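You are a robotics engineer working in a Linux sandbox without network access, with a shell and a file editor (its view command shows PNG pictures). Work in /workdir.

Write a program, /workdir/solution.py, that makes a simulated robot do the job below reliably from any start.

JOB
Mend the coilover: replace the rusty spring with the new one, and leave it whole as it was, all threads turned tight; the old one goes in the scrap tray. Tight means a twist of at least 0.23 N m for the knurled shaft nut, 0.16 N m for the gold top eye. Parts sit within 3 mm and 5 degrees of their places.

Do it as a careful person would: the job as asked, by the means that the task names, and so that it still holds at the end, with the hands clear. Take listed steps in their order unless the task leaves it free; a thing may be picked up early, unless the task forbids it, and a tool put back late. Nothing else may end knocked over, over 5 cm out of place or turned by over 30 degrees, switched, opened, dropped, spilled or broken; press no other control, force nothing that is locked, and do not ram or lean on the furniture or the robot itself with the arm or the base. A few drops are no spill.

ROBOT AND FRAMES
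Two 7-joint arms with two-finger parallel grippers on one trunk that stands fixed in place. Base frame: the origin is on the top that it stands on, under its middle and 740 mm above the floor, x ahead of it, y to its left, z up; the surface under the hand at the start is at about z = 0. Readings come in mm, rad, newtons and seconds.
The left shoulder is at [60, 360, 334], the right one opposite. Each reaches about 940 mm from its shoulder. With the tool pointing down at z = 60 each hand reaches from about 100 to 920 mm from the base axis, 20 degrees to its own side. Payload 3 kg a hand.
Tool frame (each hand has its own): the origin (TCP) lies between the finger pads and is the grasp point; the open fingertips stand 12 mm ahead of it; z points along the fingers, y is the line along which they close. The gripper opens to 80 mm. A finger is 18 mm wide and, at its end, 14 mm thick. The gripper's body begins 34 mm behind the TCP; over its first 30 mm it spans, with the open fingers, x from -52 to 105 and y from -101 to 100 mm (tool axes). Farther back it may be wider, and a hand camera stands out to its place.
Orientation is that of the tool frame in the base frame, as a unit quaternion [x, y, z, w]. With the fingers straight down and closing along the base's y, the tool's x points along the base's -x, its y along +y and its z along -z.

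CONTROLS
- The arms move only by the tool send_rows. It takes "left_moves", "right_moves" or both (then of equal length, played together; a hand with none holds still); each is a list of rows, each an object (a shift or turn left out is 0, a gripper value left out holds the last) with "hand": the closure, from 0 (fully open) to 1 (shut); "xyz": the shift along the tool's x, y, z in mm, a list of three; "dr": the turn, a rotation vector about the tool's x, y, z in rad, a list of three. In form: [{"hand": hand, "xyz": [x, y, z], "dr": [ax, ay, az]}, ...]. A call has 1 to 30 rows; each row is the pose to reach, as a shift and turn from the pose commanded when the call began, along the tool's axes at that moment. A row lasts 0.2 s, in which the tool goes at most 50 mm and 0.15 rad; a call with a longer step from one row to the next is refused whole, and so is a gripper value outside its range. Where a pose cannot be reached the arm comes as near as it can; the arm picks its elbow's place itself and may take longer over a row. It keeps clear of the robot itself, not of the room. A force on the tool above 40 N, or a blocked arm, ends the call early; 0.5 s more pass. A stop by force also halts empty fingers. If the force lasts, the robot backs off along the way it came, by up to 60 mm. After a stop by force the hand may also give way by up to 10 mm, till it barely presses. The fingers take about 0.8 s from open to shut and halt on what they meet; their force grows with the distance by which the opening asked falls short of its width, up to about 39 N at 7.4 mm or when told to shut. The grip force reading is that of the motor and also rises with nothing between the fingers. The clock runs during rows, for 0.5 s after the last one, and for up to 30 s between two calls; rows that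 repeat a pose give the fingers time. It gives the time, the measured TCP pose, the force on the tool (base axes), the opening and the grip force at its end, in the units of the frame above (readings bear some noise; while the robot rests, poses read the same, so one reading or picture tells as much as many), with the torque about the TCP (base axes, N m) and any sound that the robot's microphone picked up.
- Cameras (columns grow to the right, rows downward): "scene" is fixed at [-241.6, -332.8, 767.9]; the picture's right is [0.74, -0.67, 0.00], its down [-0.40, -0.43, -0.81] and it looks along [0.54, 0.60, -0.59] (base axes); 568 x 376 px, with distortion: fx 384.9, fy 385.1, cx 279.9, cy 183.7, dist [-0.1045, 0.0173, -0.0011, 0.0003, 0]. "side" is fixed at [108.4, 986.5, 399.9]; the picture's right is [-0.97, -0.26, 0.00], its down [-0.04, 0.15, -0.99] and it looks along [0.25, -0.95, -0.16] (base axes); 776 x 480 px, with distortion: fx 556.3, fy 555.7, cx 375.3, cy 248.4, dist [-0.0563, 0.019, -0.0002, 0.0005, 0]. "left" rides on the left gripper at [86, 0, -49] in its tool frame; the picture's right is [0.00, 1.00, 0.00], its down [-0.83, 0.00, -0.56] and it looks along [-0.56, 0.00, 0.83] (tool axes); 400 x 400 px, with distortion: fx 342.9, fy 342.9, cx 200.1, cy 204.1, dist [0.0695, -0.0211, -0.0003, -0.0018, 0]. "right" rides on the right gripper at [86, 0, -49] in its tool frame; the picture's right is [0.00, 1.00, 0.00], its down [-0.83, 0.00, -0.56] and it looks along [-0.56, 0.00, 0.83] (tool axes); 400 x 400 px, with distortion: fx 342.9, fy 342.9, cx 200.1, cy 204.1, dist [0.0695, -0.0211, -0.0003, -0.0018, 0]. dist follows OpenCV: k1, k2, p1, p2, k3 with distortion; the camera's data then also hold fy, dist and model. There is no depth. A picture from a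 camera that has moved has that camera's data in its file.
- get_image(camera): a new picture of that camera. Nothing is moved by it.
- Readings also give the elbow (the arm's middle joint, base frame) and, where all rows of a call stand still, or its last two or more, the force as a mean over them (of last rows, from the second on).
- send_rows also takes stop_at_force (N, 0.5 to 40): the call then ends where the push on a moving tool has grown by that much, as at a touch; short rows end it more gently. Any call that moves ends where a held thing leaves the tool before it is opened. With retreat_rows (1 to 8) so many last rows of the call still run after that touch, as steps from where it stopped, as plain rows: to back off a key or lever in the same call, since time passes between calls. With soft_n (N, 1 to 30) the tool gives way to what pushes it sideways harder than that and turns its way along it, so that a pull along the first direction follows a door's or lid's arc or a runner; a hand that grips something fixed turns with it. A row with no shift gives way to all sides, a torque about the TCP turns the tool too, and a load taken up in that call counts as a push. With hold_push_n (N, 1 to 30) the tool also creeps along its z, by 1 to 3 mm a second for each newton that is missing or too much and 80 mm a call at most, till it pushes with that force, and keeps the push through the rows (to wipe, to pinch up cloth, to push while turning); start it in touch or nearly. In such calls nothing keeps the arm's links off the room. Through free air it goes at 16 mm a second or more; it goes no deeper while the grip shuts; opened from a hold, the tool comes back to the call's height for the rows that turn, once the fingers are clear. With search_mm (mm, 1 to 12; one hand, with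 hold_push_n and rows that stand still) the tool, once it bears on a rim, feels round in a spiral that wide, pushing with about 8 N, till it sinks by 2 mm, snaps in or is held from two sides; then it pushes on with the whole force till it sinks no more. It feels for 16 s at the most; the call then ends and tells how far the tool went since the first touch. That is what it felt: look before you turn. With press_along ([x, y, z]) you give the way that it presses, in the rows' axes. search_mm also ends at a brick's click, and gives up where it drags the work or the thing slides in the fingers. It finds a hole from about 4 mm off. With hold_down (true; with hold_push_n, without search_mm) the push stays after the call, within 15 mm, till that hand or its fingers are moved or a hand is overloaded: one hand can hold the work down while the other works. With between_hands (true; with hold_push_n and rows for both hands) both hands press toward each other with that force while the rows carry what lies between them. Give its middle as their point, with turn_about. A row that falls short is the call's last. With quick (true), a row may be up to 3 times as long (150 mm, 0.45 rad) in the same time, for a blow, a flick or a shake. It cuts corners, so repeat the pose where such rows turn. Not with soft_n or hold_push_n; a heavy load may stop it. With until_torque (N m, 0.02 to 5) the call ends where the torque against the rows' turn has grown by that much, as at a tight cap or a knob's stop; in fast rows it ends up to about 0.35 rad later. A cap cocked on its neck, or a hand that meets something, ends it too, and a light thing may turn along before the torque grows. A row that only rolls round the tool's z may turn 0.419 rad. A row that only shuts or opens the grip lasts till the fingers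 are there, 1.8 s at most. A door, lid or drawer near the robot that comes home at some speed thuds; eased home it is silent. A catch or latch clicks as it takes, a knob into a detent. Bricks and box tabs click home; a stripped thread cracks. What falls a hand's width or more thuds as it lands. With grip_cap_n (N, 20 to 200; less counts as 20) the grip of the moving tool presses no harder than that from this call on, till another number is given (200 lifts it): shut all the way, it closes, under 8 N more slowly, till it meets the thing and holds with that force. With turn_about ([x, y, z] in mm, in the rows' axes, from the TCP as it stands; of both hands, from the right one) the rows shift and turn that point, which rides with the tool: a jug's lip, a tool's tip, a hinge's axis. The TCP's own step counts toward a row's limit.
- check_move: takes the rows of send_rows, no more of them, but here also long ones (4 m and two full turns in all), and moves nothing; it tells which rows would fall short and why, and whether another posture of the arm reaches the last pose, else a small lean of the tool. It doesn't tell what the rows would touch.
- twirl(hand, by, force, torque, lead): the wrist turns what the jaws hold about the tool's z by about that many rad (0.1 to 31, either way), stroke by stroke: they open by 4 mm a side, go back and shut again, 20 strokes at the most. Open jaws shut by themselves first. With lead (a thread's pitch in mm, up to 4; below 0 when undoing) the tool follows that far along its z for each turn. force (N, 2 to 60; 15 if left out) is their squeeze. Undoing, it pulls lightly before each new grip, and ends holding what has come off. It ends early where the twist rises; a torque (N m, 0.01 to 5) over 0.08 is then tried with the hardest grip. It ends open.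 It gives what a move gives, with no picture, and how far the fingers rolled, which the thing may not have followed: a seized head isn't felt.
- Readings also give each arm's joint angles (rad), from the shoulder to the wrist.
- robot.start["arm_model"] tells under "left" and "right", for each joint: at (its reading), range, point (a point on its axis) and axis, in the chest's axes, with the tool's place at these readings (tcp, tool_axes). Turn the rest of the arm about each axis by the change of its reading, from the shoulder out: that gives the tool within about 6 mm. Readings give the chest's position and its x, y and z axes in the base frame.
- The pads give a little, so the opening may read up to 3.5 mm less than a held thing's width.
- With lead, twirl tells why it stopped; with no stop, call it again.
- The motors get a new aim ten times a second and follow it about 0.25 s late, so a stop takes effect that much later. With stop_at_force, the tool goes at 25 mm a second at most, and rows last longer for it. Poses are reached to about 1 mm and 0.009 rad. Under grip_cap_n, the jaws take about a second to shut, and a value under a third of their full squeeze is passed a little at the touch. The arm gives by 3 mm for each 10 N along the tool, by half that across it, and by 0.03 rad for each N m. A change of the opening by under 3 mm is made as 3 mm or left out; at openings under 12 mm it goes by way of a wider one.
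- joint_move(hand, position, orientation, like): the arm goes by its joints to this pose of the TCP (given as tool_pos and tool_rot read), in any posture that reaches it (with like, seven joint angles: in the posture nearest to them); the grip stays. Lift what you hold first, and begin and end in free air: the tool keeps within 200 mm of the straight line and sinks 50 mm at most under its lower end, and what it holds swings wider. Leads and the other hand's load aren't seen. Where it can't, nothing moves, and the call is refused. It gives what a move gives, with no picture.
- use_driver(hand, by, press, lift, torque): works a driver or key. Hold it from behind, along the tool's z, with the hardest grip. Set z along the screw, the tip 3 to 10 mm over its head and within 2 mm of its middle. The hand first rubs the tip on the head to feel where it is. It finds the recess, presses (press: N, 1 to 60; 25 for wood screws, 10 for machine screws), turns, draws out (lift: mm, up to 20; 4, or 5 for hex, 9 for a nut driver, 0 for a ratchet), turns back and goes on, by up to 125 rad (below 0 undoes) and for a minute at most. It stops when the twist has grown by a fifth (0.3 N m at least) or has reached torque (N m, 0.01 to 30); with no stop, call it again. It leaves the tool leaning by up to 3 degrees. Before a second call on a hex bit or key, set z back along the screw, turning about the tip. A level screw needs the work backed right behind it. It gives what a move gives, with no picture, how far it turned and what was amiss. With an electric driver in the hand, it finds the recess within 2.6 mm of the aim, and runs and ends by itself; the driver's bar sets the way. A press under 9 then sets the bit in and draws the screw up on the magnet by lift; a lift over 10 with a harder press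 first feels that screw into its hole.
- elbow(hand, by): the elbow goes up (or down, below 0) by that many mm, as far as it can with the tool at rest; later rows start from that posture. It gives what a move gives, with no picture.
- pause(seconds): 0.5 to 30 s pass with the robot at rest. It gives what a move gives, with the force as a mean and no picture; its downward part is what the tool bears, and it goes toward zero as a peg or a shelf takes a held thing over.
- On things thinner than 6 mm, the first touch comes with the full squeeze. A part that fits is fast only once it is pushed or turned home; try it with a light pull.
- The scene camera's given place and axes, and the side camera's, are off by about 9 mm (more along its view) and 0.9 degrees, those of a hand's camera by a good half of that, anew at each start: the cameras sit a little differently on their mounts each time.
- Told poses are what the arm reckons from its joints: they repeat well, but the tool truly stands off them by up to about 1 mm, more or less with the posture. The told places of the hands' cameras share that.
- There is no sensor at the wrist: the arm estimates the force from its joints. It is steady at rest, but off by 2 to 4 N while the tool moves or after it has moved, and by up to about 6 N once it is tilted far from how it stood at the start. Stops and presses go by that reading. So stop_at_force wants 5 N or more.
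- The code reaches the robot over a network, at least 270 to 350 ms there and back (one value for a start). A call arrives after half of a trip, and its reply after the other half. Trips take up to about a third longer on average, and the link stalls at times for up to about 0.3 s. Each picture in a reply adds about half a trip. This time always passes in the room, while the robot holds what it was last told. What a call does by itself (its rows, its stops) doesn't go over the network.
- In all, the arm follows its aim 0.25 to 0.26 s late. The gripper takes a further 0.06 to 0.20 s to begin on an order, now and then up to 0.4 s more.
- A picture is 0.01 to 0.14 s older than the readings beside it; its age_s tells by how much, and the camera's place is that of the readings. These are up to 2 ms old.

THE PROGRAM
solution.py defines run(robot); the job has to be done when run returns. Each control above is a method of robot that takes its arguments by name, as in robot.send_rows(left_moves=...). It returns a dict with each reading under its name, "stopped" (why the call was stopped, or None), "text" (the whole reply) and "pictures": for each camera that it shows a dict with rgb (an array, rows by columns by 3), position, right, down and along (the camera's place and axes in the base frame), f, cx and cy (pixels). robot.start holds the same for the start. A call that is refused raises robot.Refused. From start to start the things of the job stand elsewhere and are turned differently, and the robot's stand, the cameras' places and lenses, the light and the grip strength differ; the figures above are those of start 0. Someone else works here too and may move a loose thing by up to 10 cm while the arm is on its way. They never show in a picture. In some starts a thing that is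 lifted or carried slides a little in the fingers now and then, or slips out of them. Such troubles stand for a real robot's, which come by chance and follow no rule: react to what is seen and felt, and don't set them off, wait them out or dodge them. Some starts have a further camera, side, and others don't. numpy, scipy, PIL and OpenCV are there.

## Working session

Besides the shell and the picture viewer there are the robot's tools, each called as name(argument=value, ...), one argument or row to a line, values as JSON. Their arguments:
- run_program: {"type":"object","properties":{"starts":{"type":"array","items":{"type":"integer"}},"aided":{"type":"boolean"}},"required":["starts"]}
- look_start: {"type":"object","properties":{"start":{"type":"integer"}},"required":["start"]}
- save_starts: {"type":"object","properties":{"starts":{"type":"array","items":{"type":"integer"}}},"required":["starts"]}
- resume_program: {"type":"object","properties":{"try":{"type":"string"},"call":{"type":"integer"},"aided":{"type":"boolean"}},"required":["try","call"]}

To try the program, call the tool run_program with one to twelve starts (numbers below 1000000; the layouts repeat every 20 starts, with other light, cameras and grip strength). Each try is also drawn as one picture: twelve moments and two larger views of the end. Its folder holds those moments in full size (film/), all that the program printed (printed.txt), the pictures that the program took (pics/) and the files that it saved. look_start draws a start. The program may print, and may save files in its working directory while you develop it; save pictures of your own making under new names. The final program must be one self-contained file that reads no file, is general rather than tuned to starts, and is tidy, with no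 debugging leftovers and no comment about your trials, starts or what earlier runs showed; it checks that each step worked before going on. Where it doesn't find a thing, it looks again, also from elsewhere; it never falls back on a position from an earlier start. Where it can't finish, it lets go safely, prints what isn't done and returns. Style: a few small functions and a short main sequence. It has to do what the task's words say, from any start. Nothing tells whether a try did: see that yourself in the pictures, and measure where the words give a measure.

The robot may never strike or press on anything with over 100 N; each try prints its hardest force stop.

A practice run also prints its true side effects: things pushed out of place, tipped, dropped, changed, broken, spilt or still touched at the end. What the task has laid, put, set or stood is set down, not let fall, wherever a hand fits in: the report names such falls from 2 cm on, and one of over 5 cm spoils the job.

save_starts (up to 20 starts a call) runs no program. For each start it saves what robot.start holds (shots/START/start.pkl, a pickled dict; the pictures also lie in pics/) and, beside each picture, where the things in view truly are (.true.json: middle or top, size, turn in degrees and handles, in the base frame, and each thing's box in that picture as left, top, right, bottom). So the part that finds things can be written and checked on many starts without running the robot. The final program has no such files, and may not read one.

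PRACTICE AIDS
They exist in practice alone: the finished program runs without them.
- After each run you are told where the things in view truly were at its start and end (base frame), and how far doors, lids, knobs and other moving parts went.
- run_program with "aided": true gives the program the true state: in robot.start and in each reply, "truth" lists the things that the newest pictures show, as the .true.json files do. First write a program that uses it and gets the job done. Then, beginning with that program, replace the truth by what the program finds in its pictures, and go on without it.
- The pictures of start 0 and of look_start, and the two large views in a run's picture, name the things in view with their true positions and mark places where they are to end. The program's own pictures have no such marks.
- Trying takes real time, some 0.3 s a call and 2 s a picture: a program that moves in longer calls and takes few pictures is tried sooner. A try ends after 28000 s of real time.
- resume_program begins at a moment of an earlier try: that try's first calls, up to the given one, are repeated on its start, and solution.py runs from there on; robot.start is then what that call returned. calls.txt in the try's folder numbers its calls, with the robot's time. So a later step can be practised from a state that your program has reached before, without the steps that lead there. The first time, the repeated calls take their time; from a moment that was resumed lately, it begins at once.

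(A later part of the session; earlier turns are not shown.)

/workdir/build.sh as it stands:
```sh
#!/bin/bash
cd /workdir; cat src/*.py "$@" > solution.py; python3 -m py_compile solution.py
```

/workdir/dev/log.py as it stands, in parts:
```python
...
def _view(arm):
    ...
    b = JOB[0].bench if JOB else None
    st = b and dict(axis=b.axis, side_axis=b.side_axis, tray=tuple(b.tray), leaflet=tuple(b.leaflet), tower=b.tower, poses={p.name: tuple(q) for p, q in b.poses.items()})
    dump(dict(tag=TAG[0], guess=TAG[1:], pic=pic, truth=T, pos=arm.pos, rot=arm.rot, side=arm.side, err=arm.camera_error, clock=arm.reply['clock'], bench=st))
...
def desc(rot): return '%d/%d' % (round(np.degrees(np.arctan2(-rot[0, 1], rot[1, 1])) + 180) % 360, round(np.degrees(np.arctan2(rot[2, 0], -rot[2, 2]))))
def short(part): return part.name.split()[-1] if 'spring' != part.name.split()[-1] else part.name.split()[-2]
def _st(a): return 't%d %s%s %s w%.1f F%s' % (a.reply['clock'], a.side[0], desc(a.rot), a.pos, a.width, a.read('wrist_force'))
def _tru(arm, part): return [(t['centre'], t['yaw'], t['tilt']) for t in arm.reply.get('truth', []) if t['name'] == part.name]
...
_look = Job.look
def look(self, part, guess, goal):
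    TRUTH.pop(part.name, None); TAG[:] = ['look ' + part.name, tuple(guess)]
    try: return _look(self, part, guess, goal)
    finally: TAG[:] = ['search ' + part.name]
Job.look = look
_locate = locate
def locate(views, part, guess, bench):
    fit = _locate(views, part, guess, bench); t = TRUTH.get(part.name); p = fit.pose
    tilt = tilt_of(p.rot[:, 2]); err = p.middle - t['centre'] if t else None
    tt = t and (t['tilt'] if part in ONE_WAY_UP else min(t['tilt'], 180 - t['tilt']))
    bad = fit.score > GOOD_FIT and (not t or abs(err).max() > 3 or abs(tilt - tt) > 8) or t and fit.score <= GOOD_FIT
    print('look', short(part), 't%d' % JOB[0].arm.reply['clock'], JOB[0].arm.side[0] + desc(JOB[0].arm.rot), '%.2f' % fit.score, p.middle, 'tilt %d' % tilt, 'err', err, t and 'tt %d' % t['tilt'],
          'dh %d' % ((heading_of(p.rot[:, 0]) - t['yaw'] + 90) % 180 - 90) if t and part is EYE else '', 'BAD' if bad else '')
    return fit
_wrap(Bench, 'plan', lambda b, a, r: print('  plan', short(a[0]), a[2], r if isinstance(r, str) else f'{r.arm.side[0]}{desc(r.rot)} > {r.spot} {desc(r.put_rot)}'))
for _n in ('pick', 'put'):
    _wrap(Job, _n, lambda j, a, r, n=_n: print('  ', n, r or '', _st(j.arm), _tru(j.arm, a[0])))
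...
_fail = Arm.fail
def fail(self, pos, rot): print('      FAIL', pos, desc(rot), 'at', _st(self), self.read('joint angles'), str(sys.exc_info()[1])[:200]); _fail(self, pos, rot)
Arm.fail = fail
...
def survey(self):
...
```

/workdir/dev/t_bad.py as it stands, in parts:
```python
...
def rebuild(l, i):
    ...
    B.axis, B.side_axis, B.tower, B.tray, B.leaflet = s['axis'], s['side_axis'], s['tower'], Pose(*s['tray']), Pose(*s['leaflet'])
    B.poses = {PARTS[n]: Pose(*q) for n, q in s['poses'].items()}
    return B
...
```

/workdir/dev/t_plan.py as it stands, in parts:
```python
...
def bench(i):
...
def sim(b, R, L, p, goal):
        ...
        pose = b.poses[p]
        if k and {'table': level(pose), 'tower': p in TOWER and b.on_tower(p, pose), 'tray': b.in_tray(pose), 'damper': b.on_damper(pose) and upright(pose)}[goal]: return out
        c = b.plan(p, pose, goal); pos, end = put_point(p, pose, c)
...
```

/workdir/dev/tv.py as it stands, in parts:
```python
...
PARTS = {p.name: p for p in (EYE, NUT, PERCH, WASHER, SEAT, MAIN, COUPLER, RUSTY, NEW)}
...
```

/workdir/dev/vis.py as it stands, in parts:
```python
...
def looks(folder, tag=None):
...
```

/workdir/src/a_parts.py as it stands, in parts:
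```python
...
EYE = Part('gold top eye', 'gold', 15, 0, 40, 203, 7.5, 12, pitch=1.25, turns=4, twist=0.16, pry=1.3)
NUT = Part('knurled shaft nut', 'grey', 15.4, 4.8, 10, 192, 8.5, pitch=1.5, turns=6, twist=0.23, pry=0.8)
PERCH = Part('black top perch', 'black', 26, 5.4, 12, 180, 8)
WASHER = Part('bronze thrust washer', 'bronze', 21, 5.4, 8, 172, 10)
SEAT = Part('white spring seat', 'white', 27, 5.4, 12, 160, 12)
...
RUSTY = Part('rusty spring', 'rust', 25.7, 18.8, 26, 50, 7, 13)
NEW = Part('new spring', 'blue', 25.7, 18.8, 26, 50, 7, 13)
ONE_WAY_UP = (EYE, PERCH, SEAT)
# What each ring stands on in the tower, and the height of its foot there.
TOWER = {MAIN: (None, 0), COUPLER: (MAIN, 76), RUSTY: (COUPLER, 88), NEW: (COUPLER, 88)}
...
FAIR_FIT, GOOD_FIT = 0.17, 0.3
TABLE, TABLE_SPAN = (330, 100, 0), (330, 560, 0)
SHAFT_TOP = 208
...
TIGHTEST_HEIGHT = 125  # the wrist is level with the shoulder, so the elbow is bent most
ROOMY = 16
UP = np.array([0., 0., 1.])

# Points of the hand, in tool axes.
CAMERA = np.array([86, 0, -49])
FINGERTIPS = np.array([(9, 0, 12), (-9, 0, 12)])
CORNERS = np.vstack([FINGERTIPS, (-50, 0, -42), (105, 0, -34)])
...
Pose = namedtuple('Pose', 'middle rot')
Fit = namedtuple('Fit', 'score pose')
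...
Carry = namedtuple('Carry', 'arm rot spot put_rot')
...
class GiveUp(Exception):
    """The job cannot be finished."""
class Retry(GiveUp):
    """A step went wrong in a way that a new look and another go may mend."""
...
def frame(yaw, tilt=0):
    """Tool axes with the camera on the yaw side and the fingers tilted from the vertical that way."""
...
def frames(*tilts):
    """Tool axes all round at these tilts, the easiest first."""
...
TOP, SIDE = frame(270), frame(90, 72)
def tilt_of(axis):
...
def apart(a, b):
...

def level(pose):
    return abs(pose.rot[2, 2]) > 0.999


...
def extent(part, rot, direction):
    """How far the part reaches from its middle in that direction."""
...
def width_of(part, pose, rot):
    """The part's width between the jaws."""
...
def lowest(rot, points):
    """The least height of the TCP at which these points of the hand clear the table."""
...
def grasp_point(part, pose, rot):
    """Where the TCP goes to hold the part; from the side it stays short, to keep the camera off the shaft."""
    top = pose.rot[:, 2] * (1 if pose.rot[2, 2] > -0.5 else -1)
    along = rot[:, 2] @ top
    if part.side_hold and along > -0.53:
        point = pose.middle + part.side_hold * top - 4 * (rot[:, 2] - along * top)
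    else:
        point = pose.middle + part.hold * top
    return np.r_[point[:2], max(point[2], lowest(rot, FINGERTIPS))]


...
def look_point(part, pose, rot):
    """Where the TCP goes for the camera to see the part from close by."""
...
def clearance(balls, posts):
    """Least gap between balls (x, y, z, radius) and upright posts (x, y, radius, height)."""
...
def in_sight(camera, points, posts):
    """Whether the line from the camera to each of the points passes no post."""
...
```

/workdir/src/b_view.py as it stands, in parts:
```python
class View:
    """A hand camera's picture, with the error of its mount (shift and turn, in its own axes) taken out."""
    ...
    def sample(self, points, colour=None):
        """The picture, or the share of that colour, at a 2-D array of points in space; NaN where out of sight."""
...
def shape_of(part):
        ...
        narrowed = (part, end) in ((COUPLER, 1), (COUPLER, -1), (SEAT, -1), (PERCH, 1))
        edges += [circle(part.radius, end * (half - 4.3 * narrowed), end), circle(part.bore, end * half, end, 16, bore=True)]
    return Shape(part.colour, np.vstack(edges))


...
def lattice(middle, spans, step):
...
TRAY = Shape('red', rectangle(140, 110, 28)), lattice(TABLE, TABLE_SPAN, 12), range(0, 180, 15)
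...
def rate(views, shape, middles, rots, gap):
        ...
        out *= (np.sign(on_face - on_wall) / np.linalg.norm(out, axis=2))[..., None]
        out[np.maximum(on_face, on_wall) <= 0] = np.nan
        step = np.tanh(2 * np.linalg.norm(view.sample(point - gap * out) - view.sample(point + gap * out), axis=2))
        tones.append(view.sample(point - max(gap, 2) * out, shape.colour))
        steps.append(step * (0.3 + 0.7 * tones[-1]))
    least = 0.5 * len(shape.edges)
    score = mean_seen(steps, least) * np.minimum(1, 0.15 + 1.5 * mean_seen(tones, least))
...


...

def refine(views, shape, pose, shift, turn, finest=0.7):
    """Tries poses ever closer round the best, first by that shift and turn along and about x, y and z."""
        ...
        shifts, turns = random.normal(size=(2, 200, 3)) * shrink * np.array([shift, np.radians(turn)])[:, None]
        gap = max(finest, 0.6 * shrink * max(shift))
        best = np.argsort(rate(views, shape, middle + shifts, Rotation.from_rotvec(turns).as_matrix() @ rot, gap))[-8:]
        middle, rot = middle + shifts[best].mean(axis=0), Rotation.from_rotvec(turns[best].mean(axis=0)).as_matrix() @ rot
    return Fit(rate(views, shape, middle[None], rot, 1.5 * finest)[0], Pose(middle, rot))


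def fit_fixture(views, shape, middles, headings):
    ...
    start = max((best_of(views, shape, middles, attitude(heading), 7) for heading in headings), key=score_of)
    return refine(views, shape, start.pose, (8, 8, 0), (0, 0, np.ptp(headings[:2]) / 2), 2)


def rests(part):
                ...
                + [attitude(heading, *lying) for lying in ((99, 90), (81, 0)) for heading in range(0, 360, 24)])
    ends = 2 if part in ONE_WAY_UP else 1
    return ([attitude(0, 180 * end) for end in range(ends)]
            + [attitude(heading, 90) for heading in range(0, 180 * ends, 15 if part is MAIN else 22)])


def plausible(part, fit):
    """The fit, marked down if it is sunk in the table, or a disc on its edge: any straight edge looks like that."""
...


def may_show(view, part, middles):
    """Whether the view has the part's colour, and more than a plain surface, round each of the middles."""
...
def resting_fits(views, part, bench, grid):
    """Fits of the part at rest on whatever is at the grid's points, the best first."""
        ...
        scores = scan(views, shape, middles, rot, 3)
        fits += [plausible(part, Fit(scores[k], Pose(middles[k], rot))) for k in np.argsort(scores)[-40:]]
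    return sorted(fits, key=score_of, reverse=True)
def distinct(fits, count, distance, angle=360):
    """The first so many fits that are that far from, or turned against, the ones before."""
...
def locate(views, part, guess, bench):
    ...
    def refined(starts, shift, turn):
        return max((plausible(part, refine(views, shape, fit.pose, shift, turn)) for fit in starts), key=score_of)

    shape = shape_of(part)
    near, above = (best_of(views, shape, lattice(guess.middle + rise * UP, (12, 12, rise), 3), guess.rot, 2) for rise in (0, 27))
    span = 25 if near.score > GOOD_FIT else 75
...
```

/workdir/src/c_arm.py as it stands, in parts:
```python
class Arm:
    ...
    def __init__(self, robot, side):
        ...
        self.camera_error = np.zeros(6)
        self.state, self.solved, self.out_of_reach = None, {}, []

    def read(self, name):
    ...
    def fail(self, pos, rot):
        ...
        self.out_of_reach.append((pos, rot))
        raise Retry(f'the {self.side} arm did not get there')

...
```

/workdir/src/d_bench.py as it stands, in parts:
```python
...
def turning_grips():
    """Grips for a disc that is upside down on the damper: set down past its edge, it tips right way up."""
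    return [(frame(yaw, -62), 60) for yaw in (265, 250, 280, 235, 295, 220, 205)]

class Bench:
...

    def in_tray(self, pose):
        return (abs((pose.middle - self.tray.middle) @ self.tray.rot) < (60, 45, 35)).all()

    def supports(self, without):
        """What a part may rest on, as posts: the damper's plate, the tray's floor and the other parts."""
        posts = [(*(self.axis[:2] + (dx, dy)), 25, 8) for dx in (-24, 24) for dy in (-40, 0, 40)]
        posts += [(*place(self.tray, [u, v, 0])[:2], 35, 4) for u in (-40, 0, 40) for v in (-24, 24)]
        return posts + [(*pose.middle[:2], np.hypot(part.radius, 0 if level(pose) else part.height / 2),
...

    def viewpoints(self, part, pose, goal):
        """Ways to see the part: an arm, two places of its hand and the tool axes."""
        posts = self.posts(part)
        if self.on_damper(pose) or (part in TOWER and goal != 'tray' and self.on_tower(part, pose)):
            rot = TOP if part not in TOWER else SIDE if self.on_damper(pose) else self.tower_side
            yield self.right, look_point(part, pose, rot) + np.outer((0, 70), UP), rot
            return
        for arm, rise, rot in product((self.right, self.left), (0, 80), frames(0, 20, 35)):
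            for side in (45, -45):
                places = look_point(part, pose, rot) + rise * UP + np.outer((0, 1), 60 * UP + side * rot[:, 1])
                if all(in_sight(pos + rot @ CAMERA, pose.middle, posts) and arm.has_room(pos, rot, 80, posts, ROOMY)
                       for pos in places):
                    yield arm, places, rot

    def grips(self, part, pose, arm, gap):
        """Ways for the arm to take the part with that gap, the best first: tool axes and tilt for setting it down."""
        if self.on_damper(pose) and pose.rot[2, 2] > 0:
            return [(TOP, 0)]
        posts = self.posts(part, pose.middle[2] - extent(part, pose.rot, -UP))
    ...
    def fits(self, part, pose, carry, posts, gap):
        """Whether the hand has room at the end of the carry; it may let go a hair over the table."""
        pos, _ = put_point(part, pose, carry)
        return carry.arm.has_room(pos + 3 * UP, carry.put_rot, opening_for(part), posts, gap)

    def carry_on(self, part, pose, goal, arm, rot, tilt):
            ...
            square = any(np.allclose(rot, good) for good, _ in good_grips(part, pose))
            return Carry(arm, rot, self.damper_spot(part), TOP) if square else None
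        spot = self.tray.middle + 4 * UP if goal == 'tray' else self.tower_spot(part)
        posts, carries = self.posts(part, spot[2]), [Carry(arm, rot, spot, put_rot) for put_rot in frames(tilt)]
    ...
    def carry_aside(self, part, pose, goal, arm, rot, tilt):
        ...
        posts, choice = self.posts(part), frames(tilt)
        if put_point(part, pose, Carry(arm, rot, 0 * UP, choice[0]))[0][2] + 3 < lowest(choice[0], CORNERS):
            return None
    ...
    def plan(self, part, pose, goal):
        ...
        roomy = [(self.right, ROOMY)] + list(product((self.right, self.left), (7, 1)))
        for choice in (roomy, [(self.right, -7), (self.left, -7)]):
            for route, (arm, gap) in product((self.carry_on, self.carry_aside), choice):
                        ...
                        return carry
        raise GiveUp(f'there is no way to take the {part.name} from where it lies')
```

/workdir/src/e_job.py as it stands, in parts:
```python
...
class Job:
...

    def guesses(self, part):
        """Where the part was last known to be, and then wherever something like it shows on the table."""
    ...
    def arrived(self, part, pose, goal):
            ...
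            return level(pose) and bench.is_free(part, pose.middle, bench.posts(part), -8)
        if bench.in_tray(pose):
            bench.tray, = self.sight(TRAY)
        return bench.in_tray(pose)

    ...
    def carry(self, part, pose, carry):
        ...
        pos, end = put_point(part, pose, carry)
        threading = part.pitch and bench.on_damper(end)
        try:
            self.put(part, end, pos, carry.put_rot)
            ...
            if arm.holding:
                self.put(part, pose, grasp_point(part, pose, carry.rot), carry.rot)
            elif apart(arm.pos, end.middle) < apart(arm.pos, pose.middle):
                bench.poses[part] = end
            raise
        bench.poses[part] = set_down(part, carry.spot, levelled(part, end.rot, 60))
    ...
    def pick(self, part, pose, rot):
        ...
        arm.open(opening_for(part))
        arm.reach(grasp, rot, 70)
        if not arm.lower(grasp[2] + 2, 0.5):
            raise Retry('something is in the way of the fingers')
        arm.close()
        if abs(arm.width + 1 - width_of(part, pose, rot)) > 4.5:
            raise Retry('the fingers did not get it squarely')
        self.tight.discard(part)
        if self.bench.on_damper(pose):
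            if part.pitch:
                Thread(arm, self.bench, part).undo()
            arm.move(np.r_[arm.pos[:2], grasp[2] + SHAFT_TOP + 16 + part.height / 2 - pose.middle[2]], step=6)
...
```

```bash
cd /workdir; cp -r src src_v2; python3 - <<'E'
import re
def sub(f, a, b, n=1):
    s = open(f).read(); assert s.count(a) >= 1, (f, a); open(f, 'w').write(s.replace(a, b) if n == 0 else s.replace(a, b, n))
A, B, C, D, J = ('src/%s.py' % n for n in ('a_parts', 'b_view', 'c_arm', 'd_bench', 'e_job'))
sub(A, "ONE_WAY_UP = (EYE, PERCH, SEAT)\n", "ONE_WAY_UP = (EYE, NUT, PERCH, SEAT)\nSTEP = 4.3  # the length of the narrow ends of perch, seat and coupler\n")
sub(A, "CAMERA = np.array([86, 0, -49])\n", "CAMERA, SIGHT = np.array([86, 0, -49]), np.array([-0.56, 0, 0.83])\n")
sub(A, '''    top = pose.rot[:, 2] * (1 if pose.rot[2, 2] > -0.5 else -1)
    along = rot[:, 2] @ top
    if part.side_hold and along > -0.53:
        point = pose.middle + part.side_hold * top - 4 * (rot[:, 2] - along * top)
    else:
        point = pose.middle + part.hold * top
    return np.r_[point[:2], max(point[2], lowest(rot, FINGERTIPS))]
''', '''    top = pose.rot[:, 2] * (-1 if upside_down(pose) else 1)
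    along = rot[:, 2] @ top
    if part.side_hold and along > -0.53:
        offset = part.side_hold * top - 4 * (rot[:, 2] - along * top)
    else:
        offset = (part.hold - STEP * (part is SEAT and upside_down(pose))) * top
    point = pose.middle + offset - rot[:, 1] * (rot[:, 1] @ offset)
    return np.r_[point[:2], max(point[2], lowest(rot, FINGERTIPS))]
''')
sub(A, '''def level(pose):''', '''def upside_down(pose):
    return pose.rot[2, 2] < -0.5


def level(pose):''')
sub(B, "end * (half - 4.3 * narrowed)", "end * (half - STEP * narrowed)")
sub(B, '''        out[np.maximum(on_face, on_wall) <= 0] = np.nan
        step = np.tanh(2 * np.linalg.norm(view.sample(point - gap * out) - view.sample(point + gap * out), axis=2))
        tones.append(view.sample(point - max(gap, 2) * out, shape.colour))
''', '''        out[np.maximum(on_face, on_wall) <= 0] = np.nan
        span = max(gap, np.linalg.norm(view.origin - middles[0]) / 200)
        step = np.tanh(2 * np.linalg.norm(view.sample(point - span * out) - view.sample(point + span * out), axis=2))
        tones.append(view.sample(point - max(span, 2) * out, shape.colour))
''')
sub(B, "def refine(views, shape, pose, shift, turn, finest=0.7):", "def refine(views, shape, pose, shift, turn):")
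sub(B, "        gap = max(finest, 0.6 * shrink * max(shift))\n", "        gap = 0.6 * shrink * max(shift)\n")
sub(B, "rot, 1.5 * finest)[0]", "rot, 1.05)[0]")
sub(B, "np.ptp(headings[:2]) / 2), 2)", "np.ptp(headings[:2]) / 2))")
sub(B, "    ends = 2 if part in ONE_WAY_UP else 1\n", "    ends = 2 if part in (PERCH, SEAT) else 1\n")
s = open(B).read(); i, j = s.index('def plausible'), s.index('def may_show')
open(B, 'w').write(s[:i] + '''def plausible(part, fit, bench, posts):
    """The fit, marked down if it is afloat or sunk in something, or a disc on its edge: any edge looks like that."""
    middle, rot = fit.pose
    room = clearance([(*middle, 0)], posts)
    afloat = min(room, middle[2]) > np.hypot(part.radius, part.height / 2) + 3
    sunk = middle[2] < extent(part, rot, -UP) - 3 or (room < part.height / 4 - 4 and not bench.stacked(part, fit.pose))
    on_edge = part.height < 20 and abs(rot[2, 2]) < 0.5
    return fit._replace(score=fit.score * (0.4 if afloat or sunk else 0.7 if on_edge else 1))


''' + s[j:])
sub(B, "[plausible(part, Fit(scores[k], Pose(middles[k], rot))) for k", "[plausible(part, Fit(scores[k], Pose(middles[k], rot)), bench, posts) for k")
sub(B, '''        return max((plausible(part, refine(views, shape, fit.pose, shift, turn)) for fit in starts), key=score_of)

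    shape = shape_of(part)
''', '''        fits = [refine(views, shape, fit.pose, shift, turn) for fit in starts]
        return max((plausible(part, fit, bench, posts) for fit in fits), key=score_of)

    shape, posts = shape_of(part), bench.posts(part)
''')
# bench
sub(D, "    return [(frame(yaw, -62), 60) for yaw in (265, 250, 280, 235, 295, 220, 205)]",
       "    return [(frame(yaw, tilt), tilt + 122) for tilt in (-62, -70) for yaw in (265, 250, 280, 235, 295, 220, 205)]")
sub(D, '''    def in_tray(self, pose):
        return (abs((pose.middle - self.tray.middle) @ self.tray.rot) < (60, 45, 35)).all()
''', '''    def stacked(self, part, pose):
        """Whether the part is at or over one of its own places in a stack."""
        spots = [self.damper_spot(part)] + ([self.tower_spot(part)] if part in TOWER else [])
        return any(apart(pose.middle, spot) < 20 and pose.middle[2] > spot[2] for spot in spots)

    def in_tray(self, part, pose):
        reach = [extent(part, pose.rot, axis) for axis in self.tray.rot.T]
        return (abs((pose.middle - self.tray.middle) @ self.tray.rot) + reach < (73, 58, 62)).all()
''')
sub(D, '''        """What a part may rest on, as posts: the damper's plate, the tray's floor and the other parts."""
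        posts = [(*(self.axis[:2] + (dx, dy)), 25, 8) for dx in (-24, 24) for dy in (-40, 0, 40)]
''', '''        """What a part may rest on, as posts: the damper's plate and its bolts, the tray's floor and the other parts."""
        posts = [(*(self.axis[:2] + (dx, dy)), 25, 8) for dx in (-22, 22) for dy in (-38, 0, 38)]
        posts += [(*(self.axis[:2] + (dx, dy)), 8, 14) for dx in (-33, 33) for dy in (-48, 48)]
''')
s = open(D).read(); i, j = s.index('    def viewpoints'), s.index('    def grips')
open(D, 'w').write(s[:i] + '''    def viewpoints(self, part, pose, goal):
        """Poses of the right hand from which its camera sees the part, the nearest first."""
        if part in TOWER and (self.on_damper(pose) or (goal != 'tray' and self.on_tower(part, pose))):
            rot = SIDE if self.on_damper(pose) else self.tower_side
            return [(look_point(part, pose, rot) + rise * UP, rot) for rise in (0, 70)]
        if self.on_damper(pose):
            return [(look_point(part, pose, rot), rot) for rot in (frame(180), frame(360))]
        posts = self.posts(part)
        ways = [(look_point(part, pose, rot) - back * rot @ SIGHT, rot) for back in (0, 90, 220) for rot in frames(0, 20, 35)]
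        return ((pos, rot) for pos, rot in ways
                if in_sight(pos + rot @ CAMERA, pose.middle, posts) and self.right.has_room(pos, rot, 80, posts, ROOMY))

''' + s[j:])
sub(D, "        if self.on_damper(pose) and pose.rot[2, 2] > 0:\n", "        if self.on_damper(pose) and not upside_down(pose):\n")
sub(D, "carry.arm.has_room(pos + 3 * UP,", "carry.arm.has_room(pos + LEEWAY * UP,")
sub(D, "[0][2] + 3 < lowest(choice[0], CORNERS)", "[0][2] + LEEWAY < lowest(choice[0], CORNERS)")
sub(D, '''        """Whether the hand has room at the end of the carry; it may let go a hair over the table."""''', '''        """Whether the hand has room at the end of the carry."""''')
sub(A, "ROOMY = 16\n", "ROOMY = 16\nLEEWAY = 5  # a tilted hand may let go this far over the table\n")
sub(D, '''            return Carry(arm, rot, self.damper_spot(part), TOP) if square else None
''', '''            spot = self.damper_spot(part) + STEP * (part is SEAT and upside_down(pose)) * UP
            return Carry(arm, rot, spot, TOP) if square else None
''')
sub(D, '''        for choice in (roomy, [(self.right, -7), (self.left, -7)]):''', '''        for choice in [roomy] + [[(self.right, gap), (self.left, gap)] for gap in (-7, -14)]:''')
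sub(D, '''        raise GiveUp(f'there is no way to take the {part.name} from where it lies')''', '''        self.right.shunned, self.left.shunned = [], []
        raise Retry('there is no way to take it from where it lies')''')
sub(C, "out_of_reach", "shunned", 0)
# job
s = open(J).read(); i, j = s.index('    def look(self'), s.index('    def guesses')
open(J, 'w').write(s[:i] + '''    def look(self, part, guess, goal):
        """Takes two close pictures, far apart, of where the part is guessed to be; after a setback from elsewhere."""
        ways = list(islice(self.bench.viewpoints(part, guess, goal), 20))
        if not ways:
            return None
        cameras = np.array([pos + rot @ CAMERA for pos, rot in ways])
        first = 7 * self.setbacks % len(ways)
        self.use(self.right)
        views = []
        for index in (first, np.linalg.norm(cameras - cameras[first], axis=1).argmax()):
            self.right.reach(*ways[index])
            views.append(self.right.view())
        fit = locate(views, part, guess, self.bench)
        return fit.pose if fit.score > GOOD_FIT else None

''' + s[j:])
sub(J, '''        if bench.in_tray(pose):
            bench.tray, = self.sight(TRAY)
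        return bench.in_tray(pose)''', '''        if apart(pose.middle, bench.tray.middle) < 70:
            bench.tray, = self.sight(TRAY)
        return bench.in_tray(part, pose)''')
sub(J, "        threading = part.pitch and bench.on_damper(end)\n", "        threading = part.pitch and bench.on_damper(end) and not upside_down(end)\n")
sub(J, '''                self.put(part, pose, grasp_point(part, pose, carry.rot), carry.rot)
''', '''                self.put(part, pose, grasp_point(part, pose, carry.rot), carry.rot)
                if threading and part is NUT and self.setbacks % 2:  # its ends look alike, but only one takes the thread
                    bench.poses[part] = Pose(pose.middle, pose.rot * [1, -1, -1])
''')
sub(J, '''        arm.reach(grasp, rot, 70)
        if not arm.lower(grasp[2] + 2, 0.5):
            raise Retry('something is in the way of the fingers')
        arm.close()
        if abs(arm.width + 1 - width_of(part, pose, rot)) > 4.5:
            raise Retry('the fingers did not get it squarely')
''', '''        arm.reach(grasp, rot, max(70, SHAFT_TOP - grasp[2]) if self.setbacks else 70)
        if not arm.lower(grasp[2] + 2, 0.5):
            arm.fail(grasp, rot, 'something is in the way of the fingers')
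        arm.close()
        if abs(arm.width + 1 - width_of(part, pose, rot)) > 4.5:
            arm.fail(grasp, rot, 'the fingers did not get it squarely')
''')
sub(J, '''            if part.pitch:
                Thread(arm, self.bench, part).undo()''', '''            if part.pitch and not upside_down(pose):
                Thread(arm, self.bench, part).undo()''')
sub(C, '''    def fail(self, pos, rot):''', '''    def fail(self, pos, rot, why='the arm did not get there'):''')
sub(C, '''        raise Retry(f'the {self.side} arm did not get there')''', '''        raise Retry(why)''')
sub('dev/log.py', "def fail(self, pos, rot): print('      FAIL', pos, desc(rot), 'at', _st(self), self.read('joint angles'), str(sys.exc_info()[1])[:200]); _fail(self, pos, rot)",
 "def fail(self, pos, rot, *why):\n    if not why: print('      FAIL', pos, desc(rot), 'at', _st(self), self.read('joint angles'), str(sys.exc_info()[1])[:200])\n    _fail(self, pos, rot, *why)")
sub('dev/log.py', "tower=b.tower, poses", "tower=b.tower, tower_side=b.tower_side, side_room=b.side_room, poses")
sub('dev/log.py', "tt = t and (t['tilt'] if part in ONE_WAY_UP", "tt = t and (t['tilt'] if part in (EYE, PERCH, SEAT)")
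sub('dev/log.py', "tilt = tilt_of(p.rot[:, 2]); err", "tilt = tilt_of(p.rot[:, 2]); tilt = min(tilt, 180 - tilt) if part is NUT else tilt; err")
sub('dev/log.py', "(not t or abs(err).max() > 3 or abs(tilt - tt) > 8)", "(t and (abs(err).max() > 3 or abs(tilt - tt) > 8))")
sub('dev/t_plan.py', "b.in_tray(pose)", "b.in_tray(p, pose)")
sub('dev/t_bad.py', "    B.poses = {", "    B.tower_side, B.side_room = s.get('tower_side'), s.get('side_room')\n    B.poses = {")
E
cat > dev/t_search.py <<'E'
from t_bad import *
# rank of the true place among the overview guesses
for run in sys.argv[1:]:
    Ls = looks(run, 'search'); i = int(run.split('start')[1]) % 20
    for k in range(0, len(Ls) - 2, 3):
        S = Ls[k:k + 3]; part = PARTS[S[0]['tag'][7:]]
        if part is RUSTY and 0: continue
        t = next((l['truth'][part.name] for l in S if part.name in l['truth']), None); B = rebuild(S[0], i); t0 = time.time()
        F = distinct(resting_fits([View(l['pic'], l['err']) for l in S], part, B, lattice(TABLE, TABLE_SPAN, 6)), 5, 45)
        print(run[-3:], int(S[0]['clock']), part.name[-8:], t and (np.array(t['centre']), t['tilt']), ' '.join('%.2f%s' % (f.score, '*' if t and apart(f.pose.middle, t['centre']) < 25 else '') for f in F), '%.0fs' % (time.time() - t0), flush=True)
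E
cd dev; python3 t_search.py ../runs/036_start{202,208,211,213,214} ../runs/034_start207 2>&1 | cut -c1-130 | awk '!s[$3 $4 $5 $6 $7]++'; python3 t_plan.py | cut -c1-150 | tail -5
```

```text
202 720 y spring (array([302.,  89.,  19.]), 13) 0.51* 0.22 0.17 0.12 1s
202 797 y spring (array([193., 111.,  13.]), 180) 0.56* 0.23 0.17 0.14 1s
202 922 y spring (array([ 391., -246.,   17.]), 180) 0.48* 0.23 0.16 1s
202 1161 ing seat (array([360.,  45.,  11.]), 169) 0.58* 0.26 0.26 0.26 0.23 3s
208 532 ing seat (array([341., 337.,   6.]), 180) 0.63* 0.32 0.29 0.27 0.26 4s
208 755 y spring (array([ 538., -171.,   28.]), 30) 0.40* 0.16 1s
208 3928  top eye (array([102., 234.,  14.]), 81) 0.51* 0.24 0.18 0.16 0.16 1s
211 766 y spring None 0.38 0.19 1s
214 208  top eye (array([153.,  67.,   9.]), 99) 0.52* 0.33 0.15 0.09 1s
214 949 haft nut (array([102., -28.,   5.]), 0) 0.66* 0.56 0.55 0.48 0.45 3s
214 1064 t washer None 0.67 0s
207 683 y spring (array([432., -75.,  17.]), 0) 0.42* 0.26 0.18 1s
15 [318.  70.] tower [ 560 -140] 105/72 225/0 345/0 210/0 270/0 270/0  |  r270/0>300/0 |  r285/0>270/0 r105/72>90/72 |  r225/0>270/0 7.6s
16 [218.  70.] tower [400 -20] 120/72 270/0 345/0 285/0 315/0 270/0  |  r0/20>240/20 |  l120/50>345/50 r180/0>255/0 r120/72>90/72 |  r270/0>270/0 11.8
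17 [368.  70.] tower [220 100] 90/72 270/0 195/0 300/0 300/0 270/0  |  r270/0>225/0 |  r270/20>270/20 r90/72>90/72 |  r270/0>270/0 0.4s
18 [368.  70.] tower [220 100] 90/72 270/0 195/0 330/0 225/0 270/0  |  r270/0>315/0 |  r285/35>270/35 r90/72>90/72 |  r270/0>270/0 0.7s
19 [268.  70.] tower [420  60] 90/72 195/0 330/0 270/0 300/0 285/0  |  r150/35>225/35 |  r270/20>0/20 r90/72>90/72 |  r195/0>270/0 1.1s
```

```bash
cd /workdir; cat > dev/flip.py <<'E'

def _run(robot):
    job = Job(robot); job.survey(); b = job.bench
    def force(part, dz):
        pose = job.find(part, 'damper'); pose = Pose(pose.middle + dz * UP, pose.rot * [1, -1, -1]); print('      INJECT flip', short(part))
        job.carry(part, pose, b.plan(part, pose, 'damper'))
    for part in (EYE, NUT, PERCH, WASHER): job.bring(part, 'table')
    force(SEAT, 4.3)
    for part in (SEAT, WASHER, PERCH): job.bring(part, 'damper')
    force(PERCH, 0); job.bring(PERCH, 'damper')
    b.poses[NUT] = Pose(b.poses[NUT].middle, b.poses[NUT].rot * [1, -1, -1]); print('      INJECT flip nut')
    job.bring(NUT, 'damper'); job.let_go(); print('flips done')
E
cat > dev/drop.py <<'E'

_rng = []; DROPS = []; LEFT = [None]
_put0 = Job.put
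def put_drop(self, part, end, pos, rot):
    if not _rng: _rng.append(np.random.default_rng(int(abs(self.right.camera_error[0]) * 1e6)))
    r = _rng[0]
    if r.random() < P_DROP.get(short(part), P_DROP['*']) and DROPS.count(part) < 2:
        LEFT[0] = [r.uniform(5, 200) if self.arm.pos[2] > 215 else r.uniform(40, 300), part]
    try: return _put0(self, part, end, pos, rot)
    finally: LEFT[0] = None
Job.put = put_drop
_send1 = Arm.send
def send_drop(self, rows, **o):
    if LEFT[0] and not o and 'xyz' in rows[0]:
        d = np.linalg.norm([r['xyz'] for r in rows], axis=1); k = int(np.searchsorted(d, LEFT[0][0])); part = LEFT[0][1]
        if k < len(rows):
            LEFT[0] = None; DROPS.append(part)
            rows = rows[:k] + [dict(r, hand=max(0, 1 - (self.width + 14) / 80)) for r in rows[k:k + 3]]
            self.reply = self.robot.send_rows(**{self.side + '_moves': rows}); print('      INJECT', short(part), self.pos, _tru(self, part))
            raise Retry('it slipped out of the fingers')
        LEFT[0][0] -= d[-1]
    return _send1(self, rows, **o)
Arm.send = send_drop
P_DROP = {'*': 0.4}
E
./build.sh dev/log.py dev/flip.py
```

```text
(no output)
```

run_program(
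  starts=[202,208,216],
  aided=true,
)

```text
start 202: the program ran to its end; ended at 1514 s after 697 calls; force stops 1, the hardest at 40 N; side effects: none; picture: runs/037_start202/film.png
truly, at the start (base frame, mm): new spring middle [406.0, 276.0, 13.0], turned 46.0 degrees; red spring coupler middle [368.0, -30.0, 80.0], turned -90.0 degrees; yellow main spring middle [368.0, -30.0, 124.0], turned -90.0 degrees; white spring seat middle [368.0, -30.0, 166.0], turned -90.0 degrees; bronze thrust washer middle [368.0, -30.0, 176.0], turned -90.0 degrees; black top perch middle [368.0, -30.0, 186.0], turned -90.0 degrees; knurled shaft nut middle [368.0, -30.0, 197.0], turned -90.0 degrees; gold top eye middle [368.0, -30.0, 223.0], turned -90.0 degrees; rusty spring middle [368.0, -30.0, 63.0], turned -90.0 degrees; scrap top [388.0, -234.0, 4.0], turned -95.0 degrees; leaflet middle [624.0, 108.0, 133.0], turned -85.0 degrees; scrap tray middle [388.0, -234.0, 14.0], turned -95.0 degrees
truly, at the end (base frame, mm): new spring middle [406.0, 276.0, 13.0], turned 46.0 degrees; red spring coupler middle [368.0, -30.0, 80.0], turned -91.0 degrees; yellow main spring middle [368.0, -30.0, 124.0], turned -91.0 degrees; white spring seat middle [368.0, -30.0, 166.0], turned -114.0 degrees; bronze thrust washer middle [368.0, -30.0, 176.0], turned -94.0 degrees; black top perch middle [368.0, -30.0, 186.0], turned -34.0 degrees; knurled shaft nut middle [368.0, -30.0, 197.0], turned -4.0 degrees; gold top eye middle [299.0, 100.0, 20.0], turned -90.0 degrees; rusty spring middle [368.0, -30.0, 63.0], turned -90.0 degrees; scrap top [388.0, -234.0, 4.0], turned -95.0 degrees; leaflet middle [624.0, 108.0, 133.0], turned -85.0 degrees; scrap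 tray middle [388.0, -234.0, 14.0], turned -95.0 degrees
cpu 61 slips 0 BAD 0 FAIL 0 flips done

start 208: the program ran to its end; ended at 617 s after 316 calls; force stops 0; side effects: co seat is still touched; picture: runs/037_start208/film.png
truly, at the start (base frame, mm): new spring middle [283.0, 224.0, 13.0], turned 17.0 degrees; red spring coupler middle [318.0, 120.0, 80.0], turned -90.0 degrees; yellow main spring middle [318.0, 120.0, 124.0], turned -90.0 degrees; white spring seat middle [318.0, 120.0, 166.0], turned -90.0 degrees; bronze thrust washer middle [318.0, 120.0, 176.0], turned -90.0 degrees; black top perch middle [318.0, 120.0, 186.0], turned -90.0 degrees; knurled shaft nut middle [318.0, 120.0, 197.0], turned -90.0 degrees; gold top eye middle [318.0, 120.0, 223.0], turned -90.0 degrees; rusty spring middle [318.0, 120.0, 63.0], turned -90.0 degrees; scrap top [514.0, -128.0, 4.0], turned -92.0 degrees; leaflet middle [507.0, 319.0, 133.0], turned -98.0 degrees
truly, at the end (base frame, mm): new spring middle [283.0, 224.0, 13.0], turned 17.0 degrees; red spring coupler middle [318.0, 120.0, 80.0], turned -90.0 degrees; yellow main spring middle [318.0, 120.0, 124.0], turned -90.0 degrees; white spring seat middle [318.0, 120.0, 166.0], turned -89.0 degrees; bronze thrust washer middle [300.0, -41.0, 4.0], turned -90.0 degrees; black top perch middle [400.0, 1.0, 6.0], turned -30.0 degrees; knurled shaft nut middle [220.0, 40.0, 5.0], turned -150.0 degrees; gold top eye middle [149.0, 203.0, 20.0], turned -40.0 degrees; rusty spring middle [318.0, 120.0, 63.0], turned -90.0 degrees; scrap top [514.0, -128.0, 4.0], turned -92.0 degrees; leaflet middle [507.0, 319.0, 133.0], turned -98.0 degrees; scrap tray middle [514.0,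 -128.0, 14.0], turned -92.0 degrees
CRASH lution.py", line 1116, in fail
    _fail(self, pos, rot, *why)
    ~~~~~^^^^^^^^^^^^^^^^^^^^^^
  File "solution.py", line 445, in fail
    raise Retry(why)
<run_path>.Retry: the arm did not get there

cpu 26 slips 0 BAD 0 FAIL 1 <run_path>.Retry: the arm did not get there

start 216: the program ran to its end; ended at 994 s after 472 calls; force stops 0; side effects: co perch is still touched; picture: runs/037_start216/film.png
truly, at the start (base frame, mm): new spring middle [69.0, 170.0, 13.0], turned 131.0 degrees; red spring coupler middle [218.0, 70.0, 80.0], turned -90.0 degrees; yellow main spring middle [218.0, 70.0, 124.0], turned -90.0 degrees; white spring seat middle [218.0, 70.0, 166.0], turned -90.0 degrees; bronze thrust washer middle [218.0, 70.0, 176.0], turned -90.0 degrees; black top perch middle [218.0, 70.0, 186.0], turned -90.0 degrees; knurled shaft nut middle [218.0, 70.0, 197.0], turned -90.0 degrees; gold top eye middle [218.0, 70.0, 223.0], turned -90.0 degrees; rusty spring middle [218.0, 70.0, 63.0], turned -90.0 degrees; scrap top [261.0, -142.0, 4.0], turned -67.0 degrees; leaflet middle [504.0, 257.0, 133.0], turned -96.0 degrees
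truly, at the end (base frame, mm): new spring middle [69.0, 170.0, 13.0], turned 131.0 degrees; red spring coupler middle [218.0, 70.0, 80.0], turned -84.0 degrees; yellow main spring middle [219.0, 70.0, 124.0], turned -79.0 degrees; white spring seat middle [218.0, 70.0, 166.0], turned 61.0 degrees; bronze thrust washer middle [219.0, 70.0, 176.0], turned -90.0 degrees; black top perch middle [218.0, 70.0, 186.0], turned -91.0 degrees; knurled shaft nut middle [321.0, 20.0, 5.0], turned -15.0 degrees; gold top eye middle [401.0, -201.0, 20.0], turned -60.0 degrees; rusty spring middle [218.0, 70.0, 63.0], turned -89.0 degrees; scrap top [261.0, -142.0, 4.0], turned -67.0 degrees; scrap tray middle [261.0, -142.0, 14.0], turned -67.0 degrees; leaflet middle [504.0, 257.0, 133.0], turned -96.0 degrees
CRASH lution.py", line 1116, in fail
    _fail(self, pos, rot, *why)
    ~~~~~^^^^^^^^^^^^^^^^^^^^^^
  File "solution.py", line 445, in fail
    raise Retry(why)
<run_path>.Retry: the arm did not get there

cpu 42 slips 0 BAD 0 FAIL 1 <run_path>.Retry: the arm did not get there
```

```bash
cd /workdir; cat > dev/show.sh <<'E'
#!/bin/bash
# show.sh RUN N LINES [WIDTH]: condensed log from the n-th INJECT
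awk -v n=$2 '/INJECT|left the tool/{c++} c>=n' /workdir/runs/$1/log.txt | grep -v "^[a-z ]*: \|sank and\|^  File\|^    [a-z_~^]" | sed 's/ F\[[^]]*\]//; s/\.0,/,/g; s/\.0\]/]/g; s/  */ /g; s/\[ /[/g; s/ \]/]/g; s/stopped in row//' | cut -c1-${4:-135} | head -$3
E
dev/show.sh 037_start202 1 100 125; grep FAIL runs/037_start2{08,16}/log.txt | cut -c1-330
```

```text
 INJECT flip seat
 plan seat damper r265/-62 > [520 -220 0] 150/60
 pick t588 r265/-62 [368. -30.8 238.5] w52.7 [([368, -31, 226], -90, 0)]
 put t601 r150/60 [523.6 -222.7 22.9] w52.7 [([515, -217, 29], -40, 122)]
look seat t622 r106/0 0.83 [527. -225.2 6.] tilt 180 err None None 
 plan seat damper r300/0 > [368. -30.2 164.3] 270/0
 pick t642 r300/0 [527. -223.8 13.9] w52.4 [([527, -224, 6], -38, 180)]
 put t652 r270/0 [367.9 -30.1 177.8] w52.4 [([368, -30, 170], -68, 180)]
 STOP t654 [368. -29.9 177.8]  1 (right hand): the force on the tool passed its limit at 40 N (the readings are from after th
look seat t668 r0/0 0.60 [366.7 -31.1 170.3] tilt 179 err [-1.3 -1.1 0.3] tt 180 
 plan seat damper r265/-62 > [520 -220 0] 150/60
 pick t687 r265/-62 [368. -30.7 237.6] w52.4 [([368, -31, 230], -73, 180)]
 put t701 r150/60 [524.1 -222.4 23.1] w52.4 [([518, -219, 27], -68, 58)]
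look seat t721 r105/0 0.87 [536.4 -244. 6.] tilt 0 err [-0.6 -1. 0.] tt 0 
look seat t743 r105/0 0.87 [536.7 -244. 6.] tilt 0 err [-0.3 -1. 0.] tt 0 
 plan seat damper r270/0 > [368. -30.2 160.] 270/0
 pick t762 r270/0 [537.5 -244.4 18.2] w52.4 [([537, -243, 6], -113, 0)]
 put t773 r270/0 [368.4 -30.8 178.2] w52.4 [([368, -30, 166], -113, 0)]
look seat t789 r359/0 0.62 [367. -30.5 166.] tilt 0 err [-1. -0.5 0.] tt 0 
look washer t808 r45/0 0.72 [497.9 -140.6 4.] tilt 0 err [-1.1 -1.6 0.] tt 0 
 plan washer damper r225/0 > [368. -30.2 172.] 270/0
 pick t827 r225/0 [498.2 -140.1 14.] w41.1 [([499, -139, 4], -135, 0)]
 put t839 r270/0 [368.2 -30.6 185.9] w41.1 [([368, -29, 176], -90, 0)]
look washer t855 r0/0 0.65 [367.3 -30. 176.] tilt 0 err [-0.7 -1. 0.] tt 0 
look perch t875 r90/0 0.59 [178.1 -40.3 6.] tilt 0 err [-0.9 -1.3 0.] tt 0 
 plan perch damper r240/0 > [368. -30.2 180.] 270/0
 pick t895 r240/0 [177. -40.8 14.2] w51.0 [([178, -39, 6], -121, 0)]
 put t910 r270/0 [368.4 -31.8 194.1] w51.0 [([368, -30, 186], -91, 0)]
look perch t926 r0/0 0.68 [367.4 -30.6 186.] tilt 0 err [-0.6 -0.6 0.] tt 0 
look perch t945 r0/0 0.67 [367.3 -30.8 186.] tilt 0 err [-0.7 -0.8 0.] tt 0 
 INJECT flip perch
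 plan perch damper r250/-62 > [180 -20 0] 285/60
 pick t964 r250/-62 [366.8 -30.4 237.9] w50.3 [([367, -30, 230], -90, 0)]
 put t977 r285/60 [179.5 -15.4 22.8] w50.3 [([181, -22, 26], 72, 122)]
look perch t995 r90/0 0.59 [178.3 5.1 6.] tilt 179 err [-0.7 -0.9 0.] tt 180 
look perch t1016 r0/0 0.56 [178.1 5.1 6.] tilt 180 err [-0.9 -0.9 0.] tt 180 
 plan perch damper r270/0 > [368. -30.2 180.] 270/0
 pick t1033 r270/0 [177.6 5.2 14.2] w50.7 [([177, 6, 6], 7, 180)]
 put t1043 r270/0 [368.6 -30.1 194.1] w50.7 [([368, -29, 186], 7, 180)]
look perch t1059 r0/0 0.66 [367.3 -30.6 186.] tilt 180 err [-0.7 -1.6 0.] tt 180 
 plan perch damper r250/-62 > [180 -20 0] 285/60
 pick t1078 r250/-62 [367.5 -30.7 238.1] w51.0 [([368, -30, 230], 8, 180)]
 put t1090 r285/60 [178. -14.5 23.3] w51.0 [([180, -21, 27], -1, 58)]
look perch t1109 r90/0 0.58 [178.1 -5.1 6.] tilt 0 err [-0.9 -1.1 0.] tt 0 
look perch t1130 r30/0 0.56 [178. -4.9 6.] tilt 0 err [-1. -0.9 0.] tt 0 
 plan perch damper r270/0 > [368. -30.2 180.] 270/0
 pick t1147 r270/0 [176.2 -5.4 14.3] w50.7 [([176, -4, 6], -23, 0)]
 put t1178 r270/0 [368. -32.2 193.9] w50.3 [([368, -30, 186], -21, 0)]
look perch t1194 r0/0 0.68 [367. -31.3 186.] tilt 0 err [-1. -1.3 0.] tt 0 
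 INJECT flip nut
look nut t1213 r135/0 0.70 [261. -40.1 5.] tilt 0 err [-1. -1.1 0.] tt 0 
 plan nut damper r195/0 > [368. -30.2 192.] 270/0
 pick RAISED the fingers did not get it squarely t1229 r195/0 [261.1 -39.4 14.3] w0.0 [([175, -73, 5], -164, 0)]
look nut t1251 r135/0 0.65 [175.8 -72.8 5.] tilt 0 err [0.8 0.2 0.] tt 0 
look nut t1271 r345/0 0.82 [174.6 -73.6 5.] tilt 0 err [-0.4 -0.6 0.] tt 0 
 plan nut damper r270/20 > [260 -40 0] 330/20
 pick t1295 r270/20 [174.2 -73.6 15.1] w28.9 [([174, -73, 5], -164, 0)]
 put t1307 r330/20 [260.1 -38.4 15.2] w28.9 [([259, -38, 5], -103, 0)]
look nut t1325 r135/0 0.71 [258.6 -38.9 5.] tilt 0 err [-0.4 -0.9 0.] tt 0 
 plan nut damper r165/0 > [368. -30.2 192.] 270/0
 pick t1345 r165/0 [257.7 -39. 13.7] w30.3 [([259, -39, 5], -103, 0)]
 put t1360 r270/0 [368.2 -30.3 214.4] w30.3 [([368, -30, 206], -3, 0)]
 start t1364 r180/0 [368.3 -30.4 214.] w30.3 M 0.19 [([368, -30, 205], -93, 0)] axis [368. -30.2]
 run_down t1479 r293/0 [367.9 -30.5 205.7] w30.3 M 0.12 [([368, -30, 197], 18, 0)] axis [368. -30.2]
289:30.3:0.29 285:30.3:0.28 281:30.3:0.33 277:30.3:0.37 273:30.3:0.26 269:29.9:0.16 264:29.2:-0.06 261:29.2:0.27 257:29.2:0.3
look nut t1509 r180/0 0.79 [367. -30.7 197.] tilt 0 err [-1. -0.7 0.] tt 0 
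flips done
runs/037_start208/log.txt:      FAIL [ 375.4 -164.6  360. ] 45/60 at t604 r265/-62 [317.  118.7 360.8] w52.6 F[-0.1 -0.9 -3.4] [ 1.  -0.2  0.1  2.4  1.9  0.4 -2.1] it found no way there; nothing moved
runs/037_start216/log.txt:      FAIL [518.2 -66.6 360. ] 75/60 at t981 r265/-62 [218.5  69.2 360. ] w50.8 F[ 1.1  0.4 -0.3] [ 1.1 -0.5  0.1  2.7  2.1  0.2 -2.1] it found no way there; nothing moved
```

```bash
cd /workdir; grep -h "tighten" runs/037_start202/log.txt runs/036*/log.txt | sed 's/ F\[[^]]*\]//; s/axis.*//; s/  */ /g' | cut -c1-420; grep -h "start  t" runs/037_start202/log.txt runs/036*/log.txt | sed 's/ F\[[^]]*\]//; s/axis.*//; s/  */ /g'; grep -h "start  t\|tighten" runs/034*/log.txt | grep -o "\(start\|tighten\)  t[0-9]*\|\[(.*)\]" | paste - - | awk '{print $1,$5,$6}' | tr '\n' ';'; grep -A2 "look" runs/037_start216/log.txt | grep "^look" | awk '{print $2,$5}' | tr '\n' ' '
```

```text
289:30.3:0.29 285:30.3:0.28 281:30.3:0.33 277:30.3:0.37 273:30.3:0.26 269:29.9:0.16 264:29.2:-0.06 261:29.2:0.27 257:29.2:0.34 253:29.2:0.51 249:29.2:0.56 245:29.2:0.72 241:29.6:0.60 237:29.9:0.40 233:30.3:0.47 tighten t1495 r233/0 [368.9 -29.5 206. ] w30.3 M 0.47 [([368.0, -30.0, 197.0], -4.0, 0)] 
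290:29.2:0.57 286:29.5:0.57 281:29.5:0.45 277:29.9:0.42 273:30.2:0.39 269:30.2:0.32 265:30.2:0.28 261:30.2:0.21 257:29.5:0.11 252:29.2:-0.01 249:29.2:0.32 246:29.2:0.52 241:29.5:0.51 237:29.9:0.46 233:30.2:0.46 tighten t3264 r233/0 [318.6 119.9 207.9] w30.2 M 0.46 [([318.0, 120.0, 201.0], -115.0, 0)] 
 start t1364 r180/0 [368.3 -30.4 214. ] w30.3 M 0.19 [([368.0, -30.0, 205.0], -93.0, 0)] 
 start t1391 r180/0 [318.3 119.7 214.3] w29.2 M 0.01 [([318.0, 120.0, 205.0], -180.0, 0)] 
 start t1635 r180/0 [315.4 119.5 214.6] w29.2 M -0.02 [([318.0, 120.0, 205.0], -180.0, 0)] 
 start t1899 r180/0 [318.1 119.5 214.9] w29.2 M 0.08 [([318.0, 120.0, 205.0], 0.0, 0)] 
 start t2126 r180/0 [317.8 119.7 213.1] w29.2 M 0.17 [([318.0, 120.0, 205.0], -1.0, 0)] 
 start t2352 r180/0 [317.6 119.7 215.3] w29.2 M 0.13 [([318.0, 120.0, 205.0], 0.0, 0)] 
 start t2625 r180/0 [316.1 119.7 214.6] w29.2 M -0.03 [([318.0, 120.0, 205.0], 1.0, 0)] 
 start t2861 r181/0 [314.7 119.6 213.6] w29.2 M 0.1 [([318.0, 120.0, 205.0], 1.0, 0)] 
 start t3131 r180/0 [320.6 120. 214. ] w29.2 M 0.02 [([318.0, 120.0, 205.0], 0.0, 0)] 
 start t3385 r180/0 [317.3 119.7 235.4] w13.7 M 0.19 [([318.0, 120.0, 228.0], 1.0, 0)] 
 start t3565 r179/0 [318.3 119.7 236.7] w13.7 M 0.15 [([318.0, 120.0, 228.0], 0.0, 0)] 
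 start t3741 r180/0 [319.3 119.8 236.6] w13.7 M 0.03 [([318.0, 120.0, 228.0], 0.0, 0)] 
start 205.0], 180.0,;tighten 197.0], -97.0,;start 228.0], -180.0,;tighten 223.0], -91.0,;start 205.0], -180.0,;tighten 197.0], -97.0,;start 228.0], -180.0,;tighten 223.0], -91.0,;start 205.0], -143.0,;tighten 197.0], -53.0,;start 228.0], -180.0,;tighten 223.0], -91.0,;start 205.0], 178.0,;tighten 197.0], -103.0,;start 228.0], 180.0,;tighten 223.0], -94.0,;start 205.0], -179.0,;tighten 197.0], -96.0,;start 228.0], -180.0,;tighten 223.0], -91.0,;start 205.0], -180.0,;tighten 197.0], -127.0,;start 228.0], 180.0,;tighten 223.0], -91.0,;eye 0.63 eye 0.42 nut 0.79 nut 0.70 perch 0.71 perch 0.58 washer 0.66 washer 0.66 seat 0.67 seat 0.79 seat 0.68 seat 0.85 seat 0.85 seat 0.69 washer 0.66 washer 0.63 perch 0.58 perch 0.70 perch 0.70 
```

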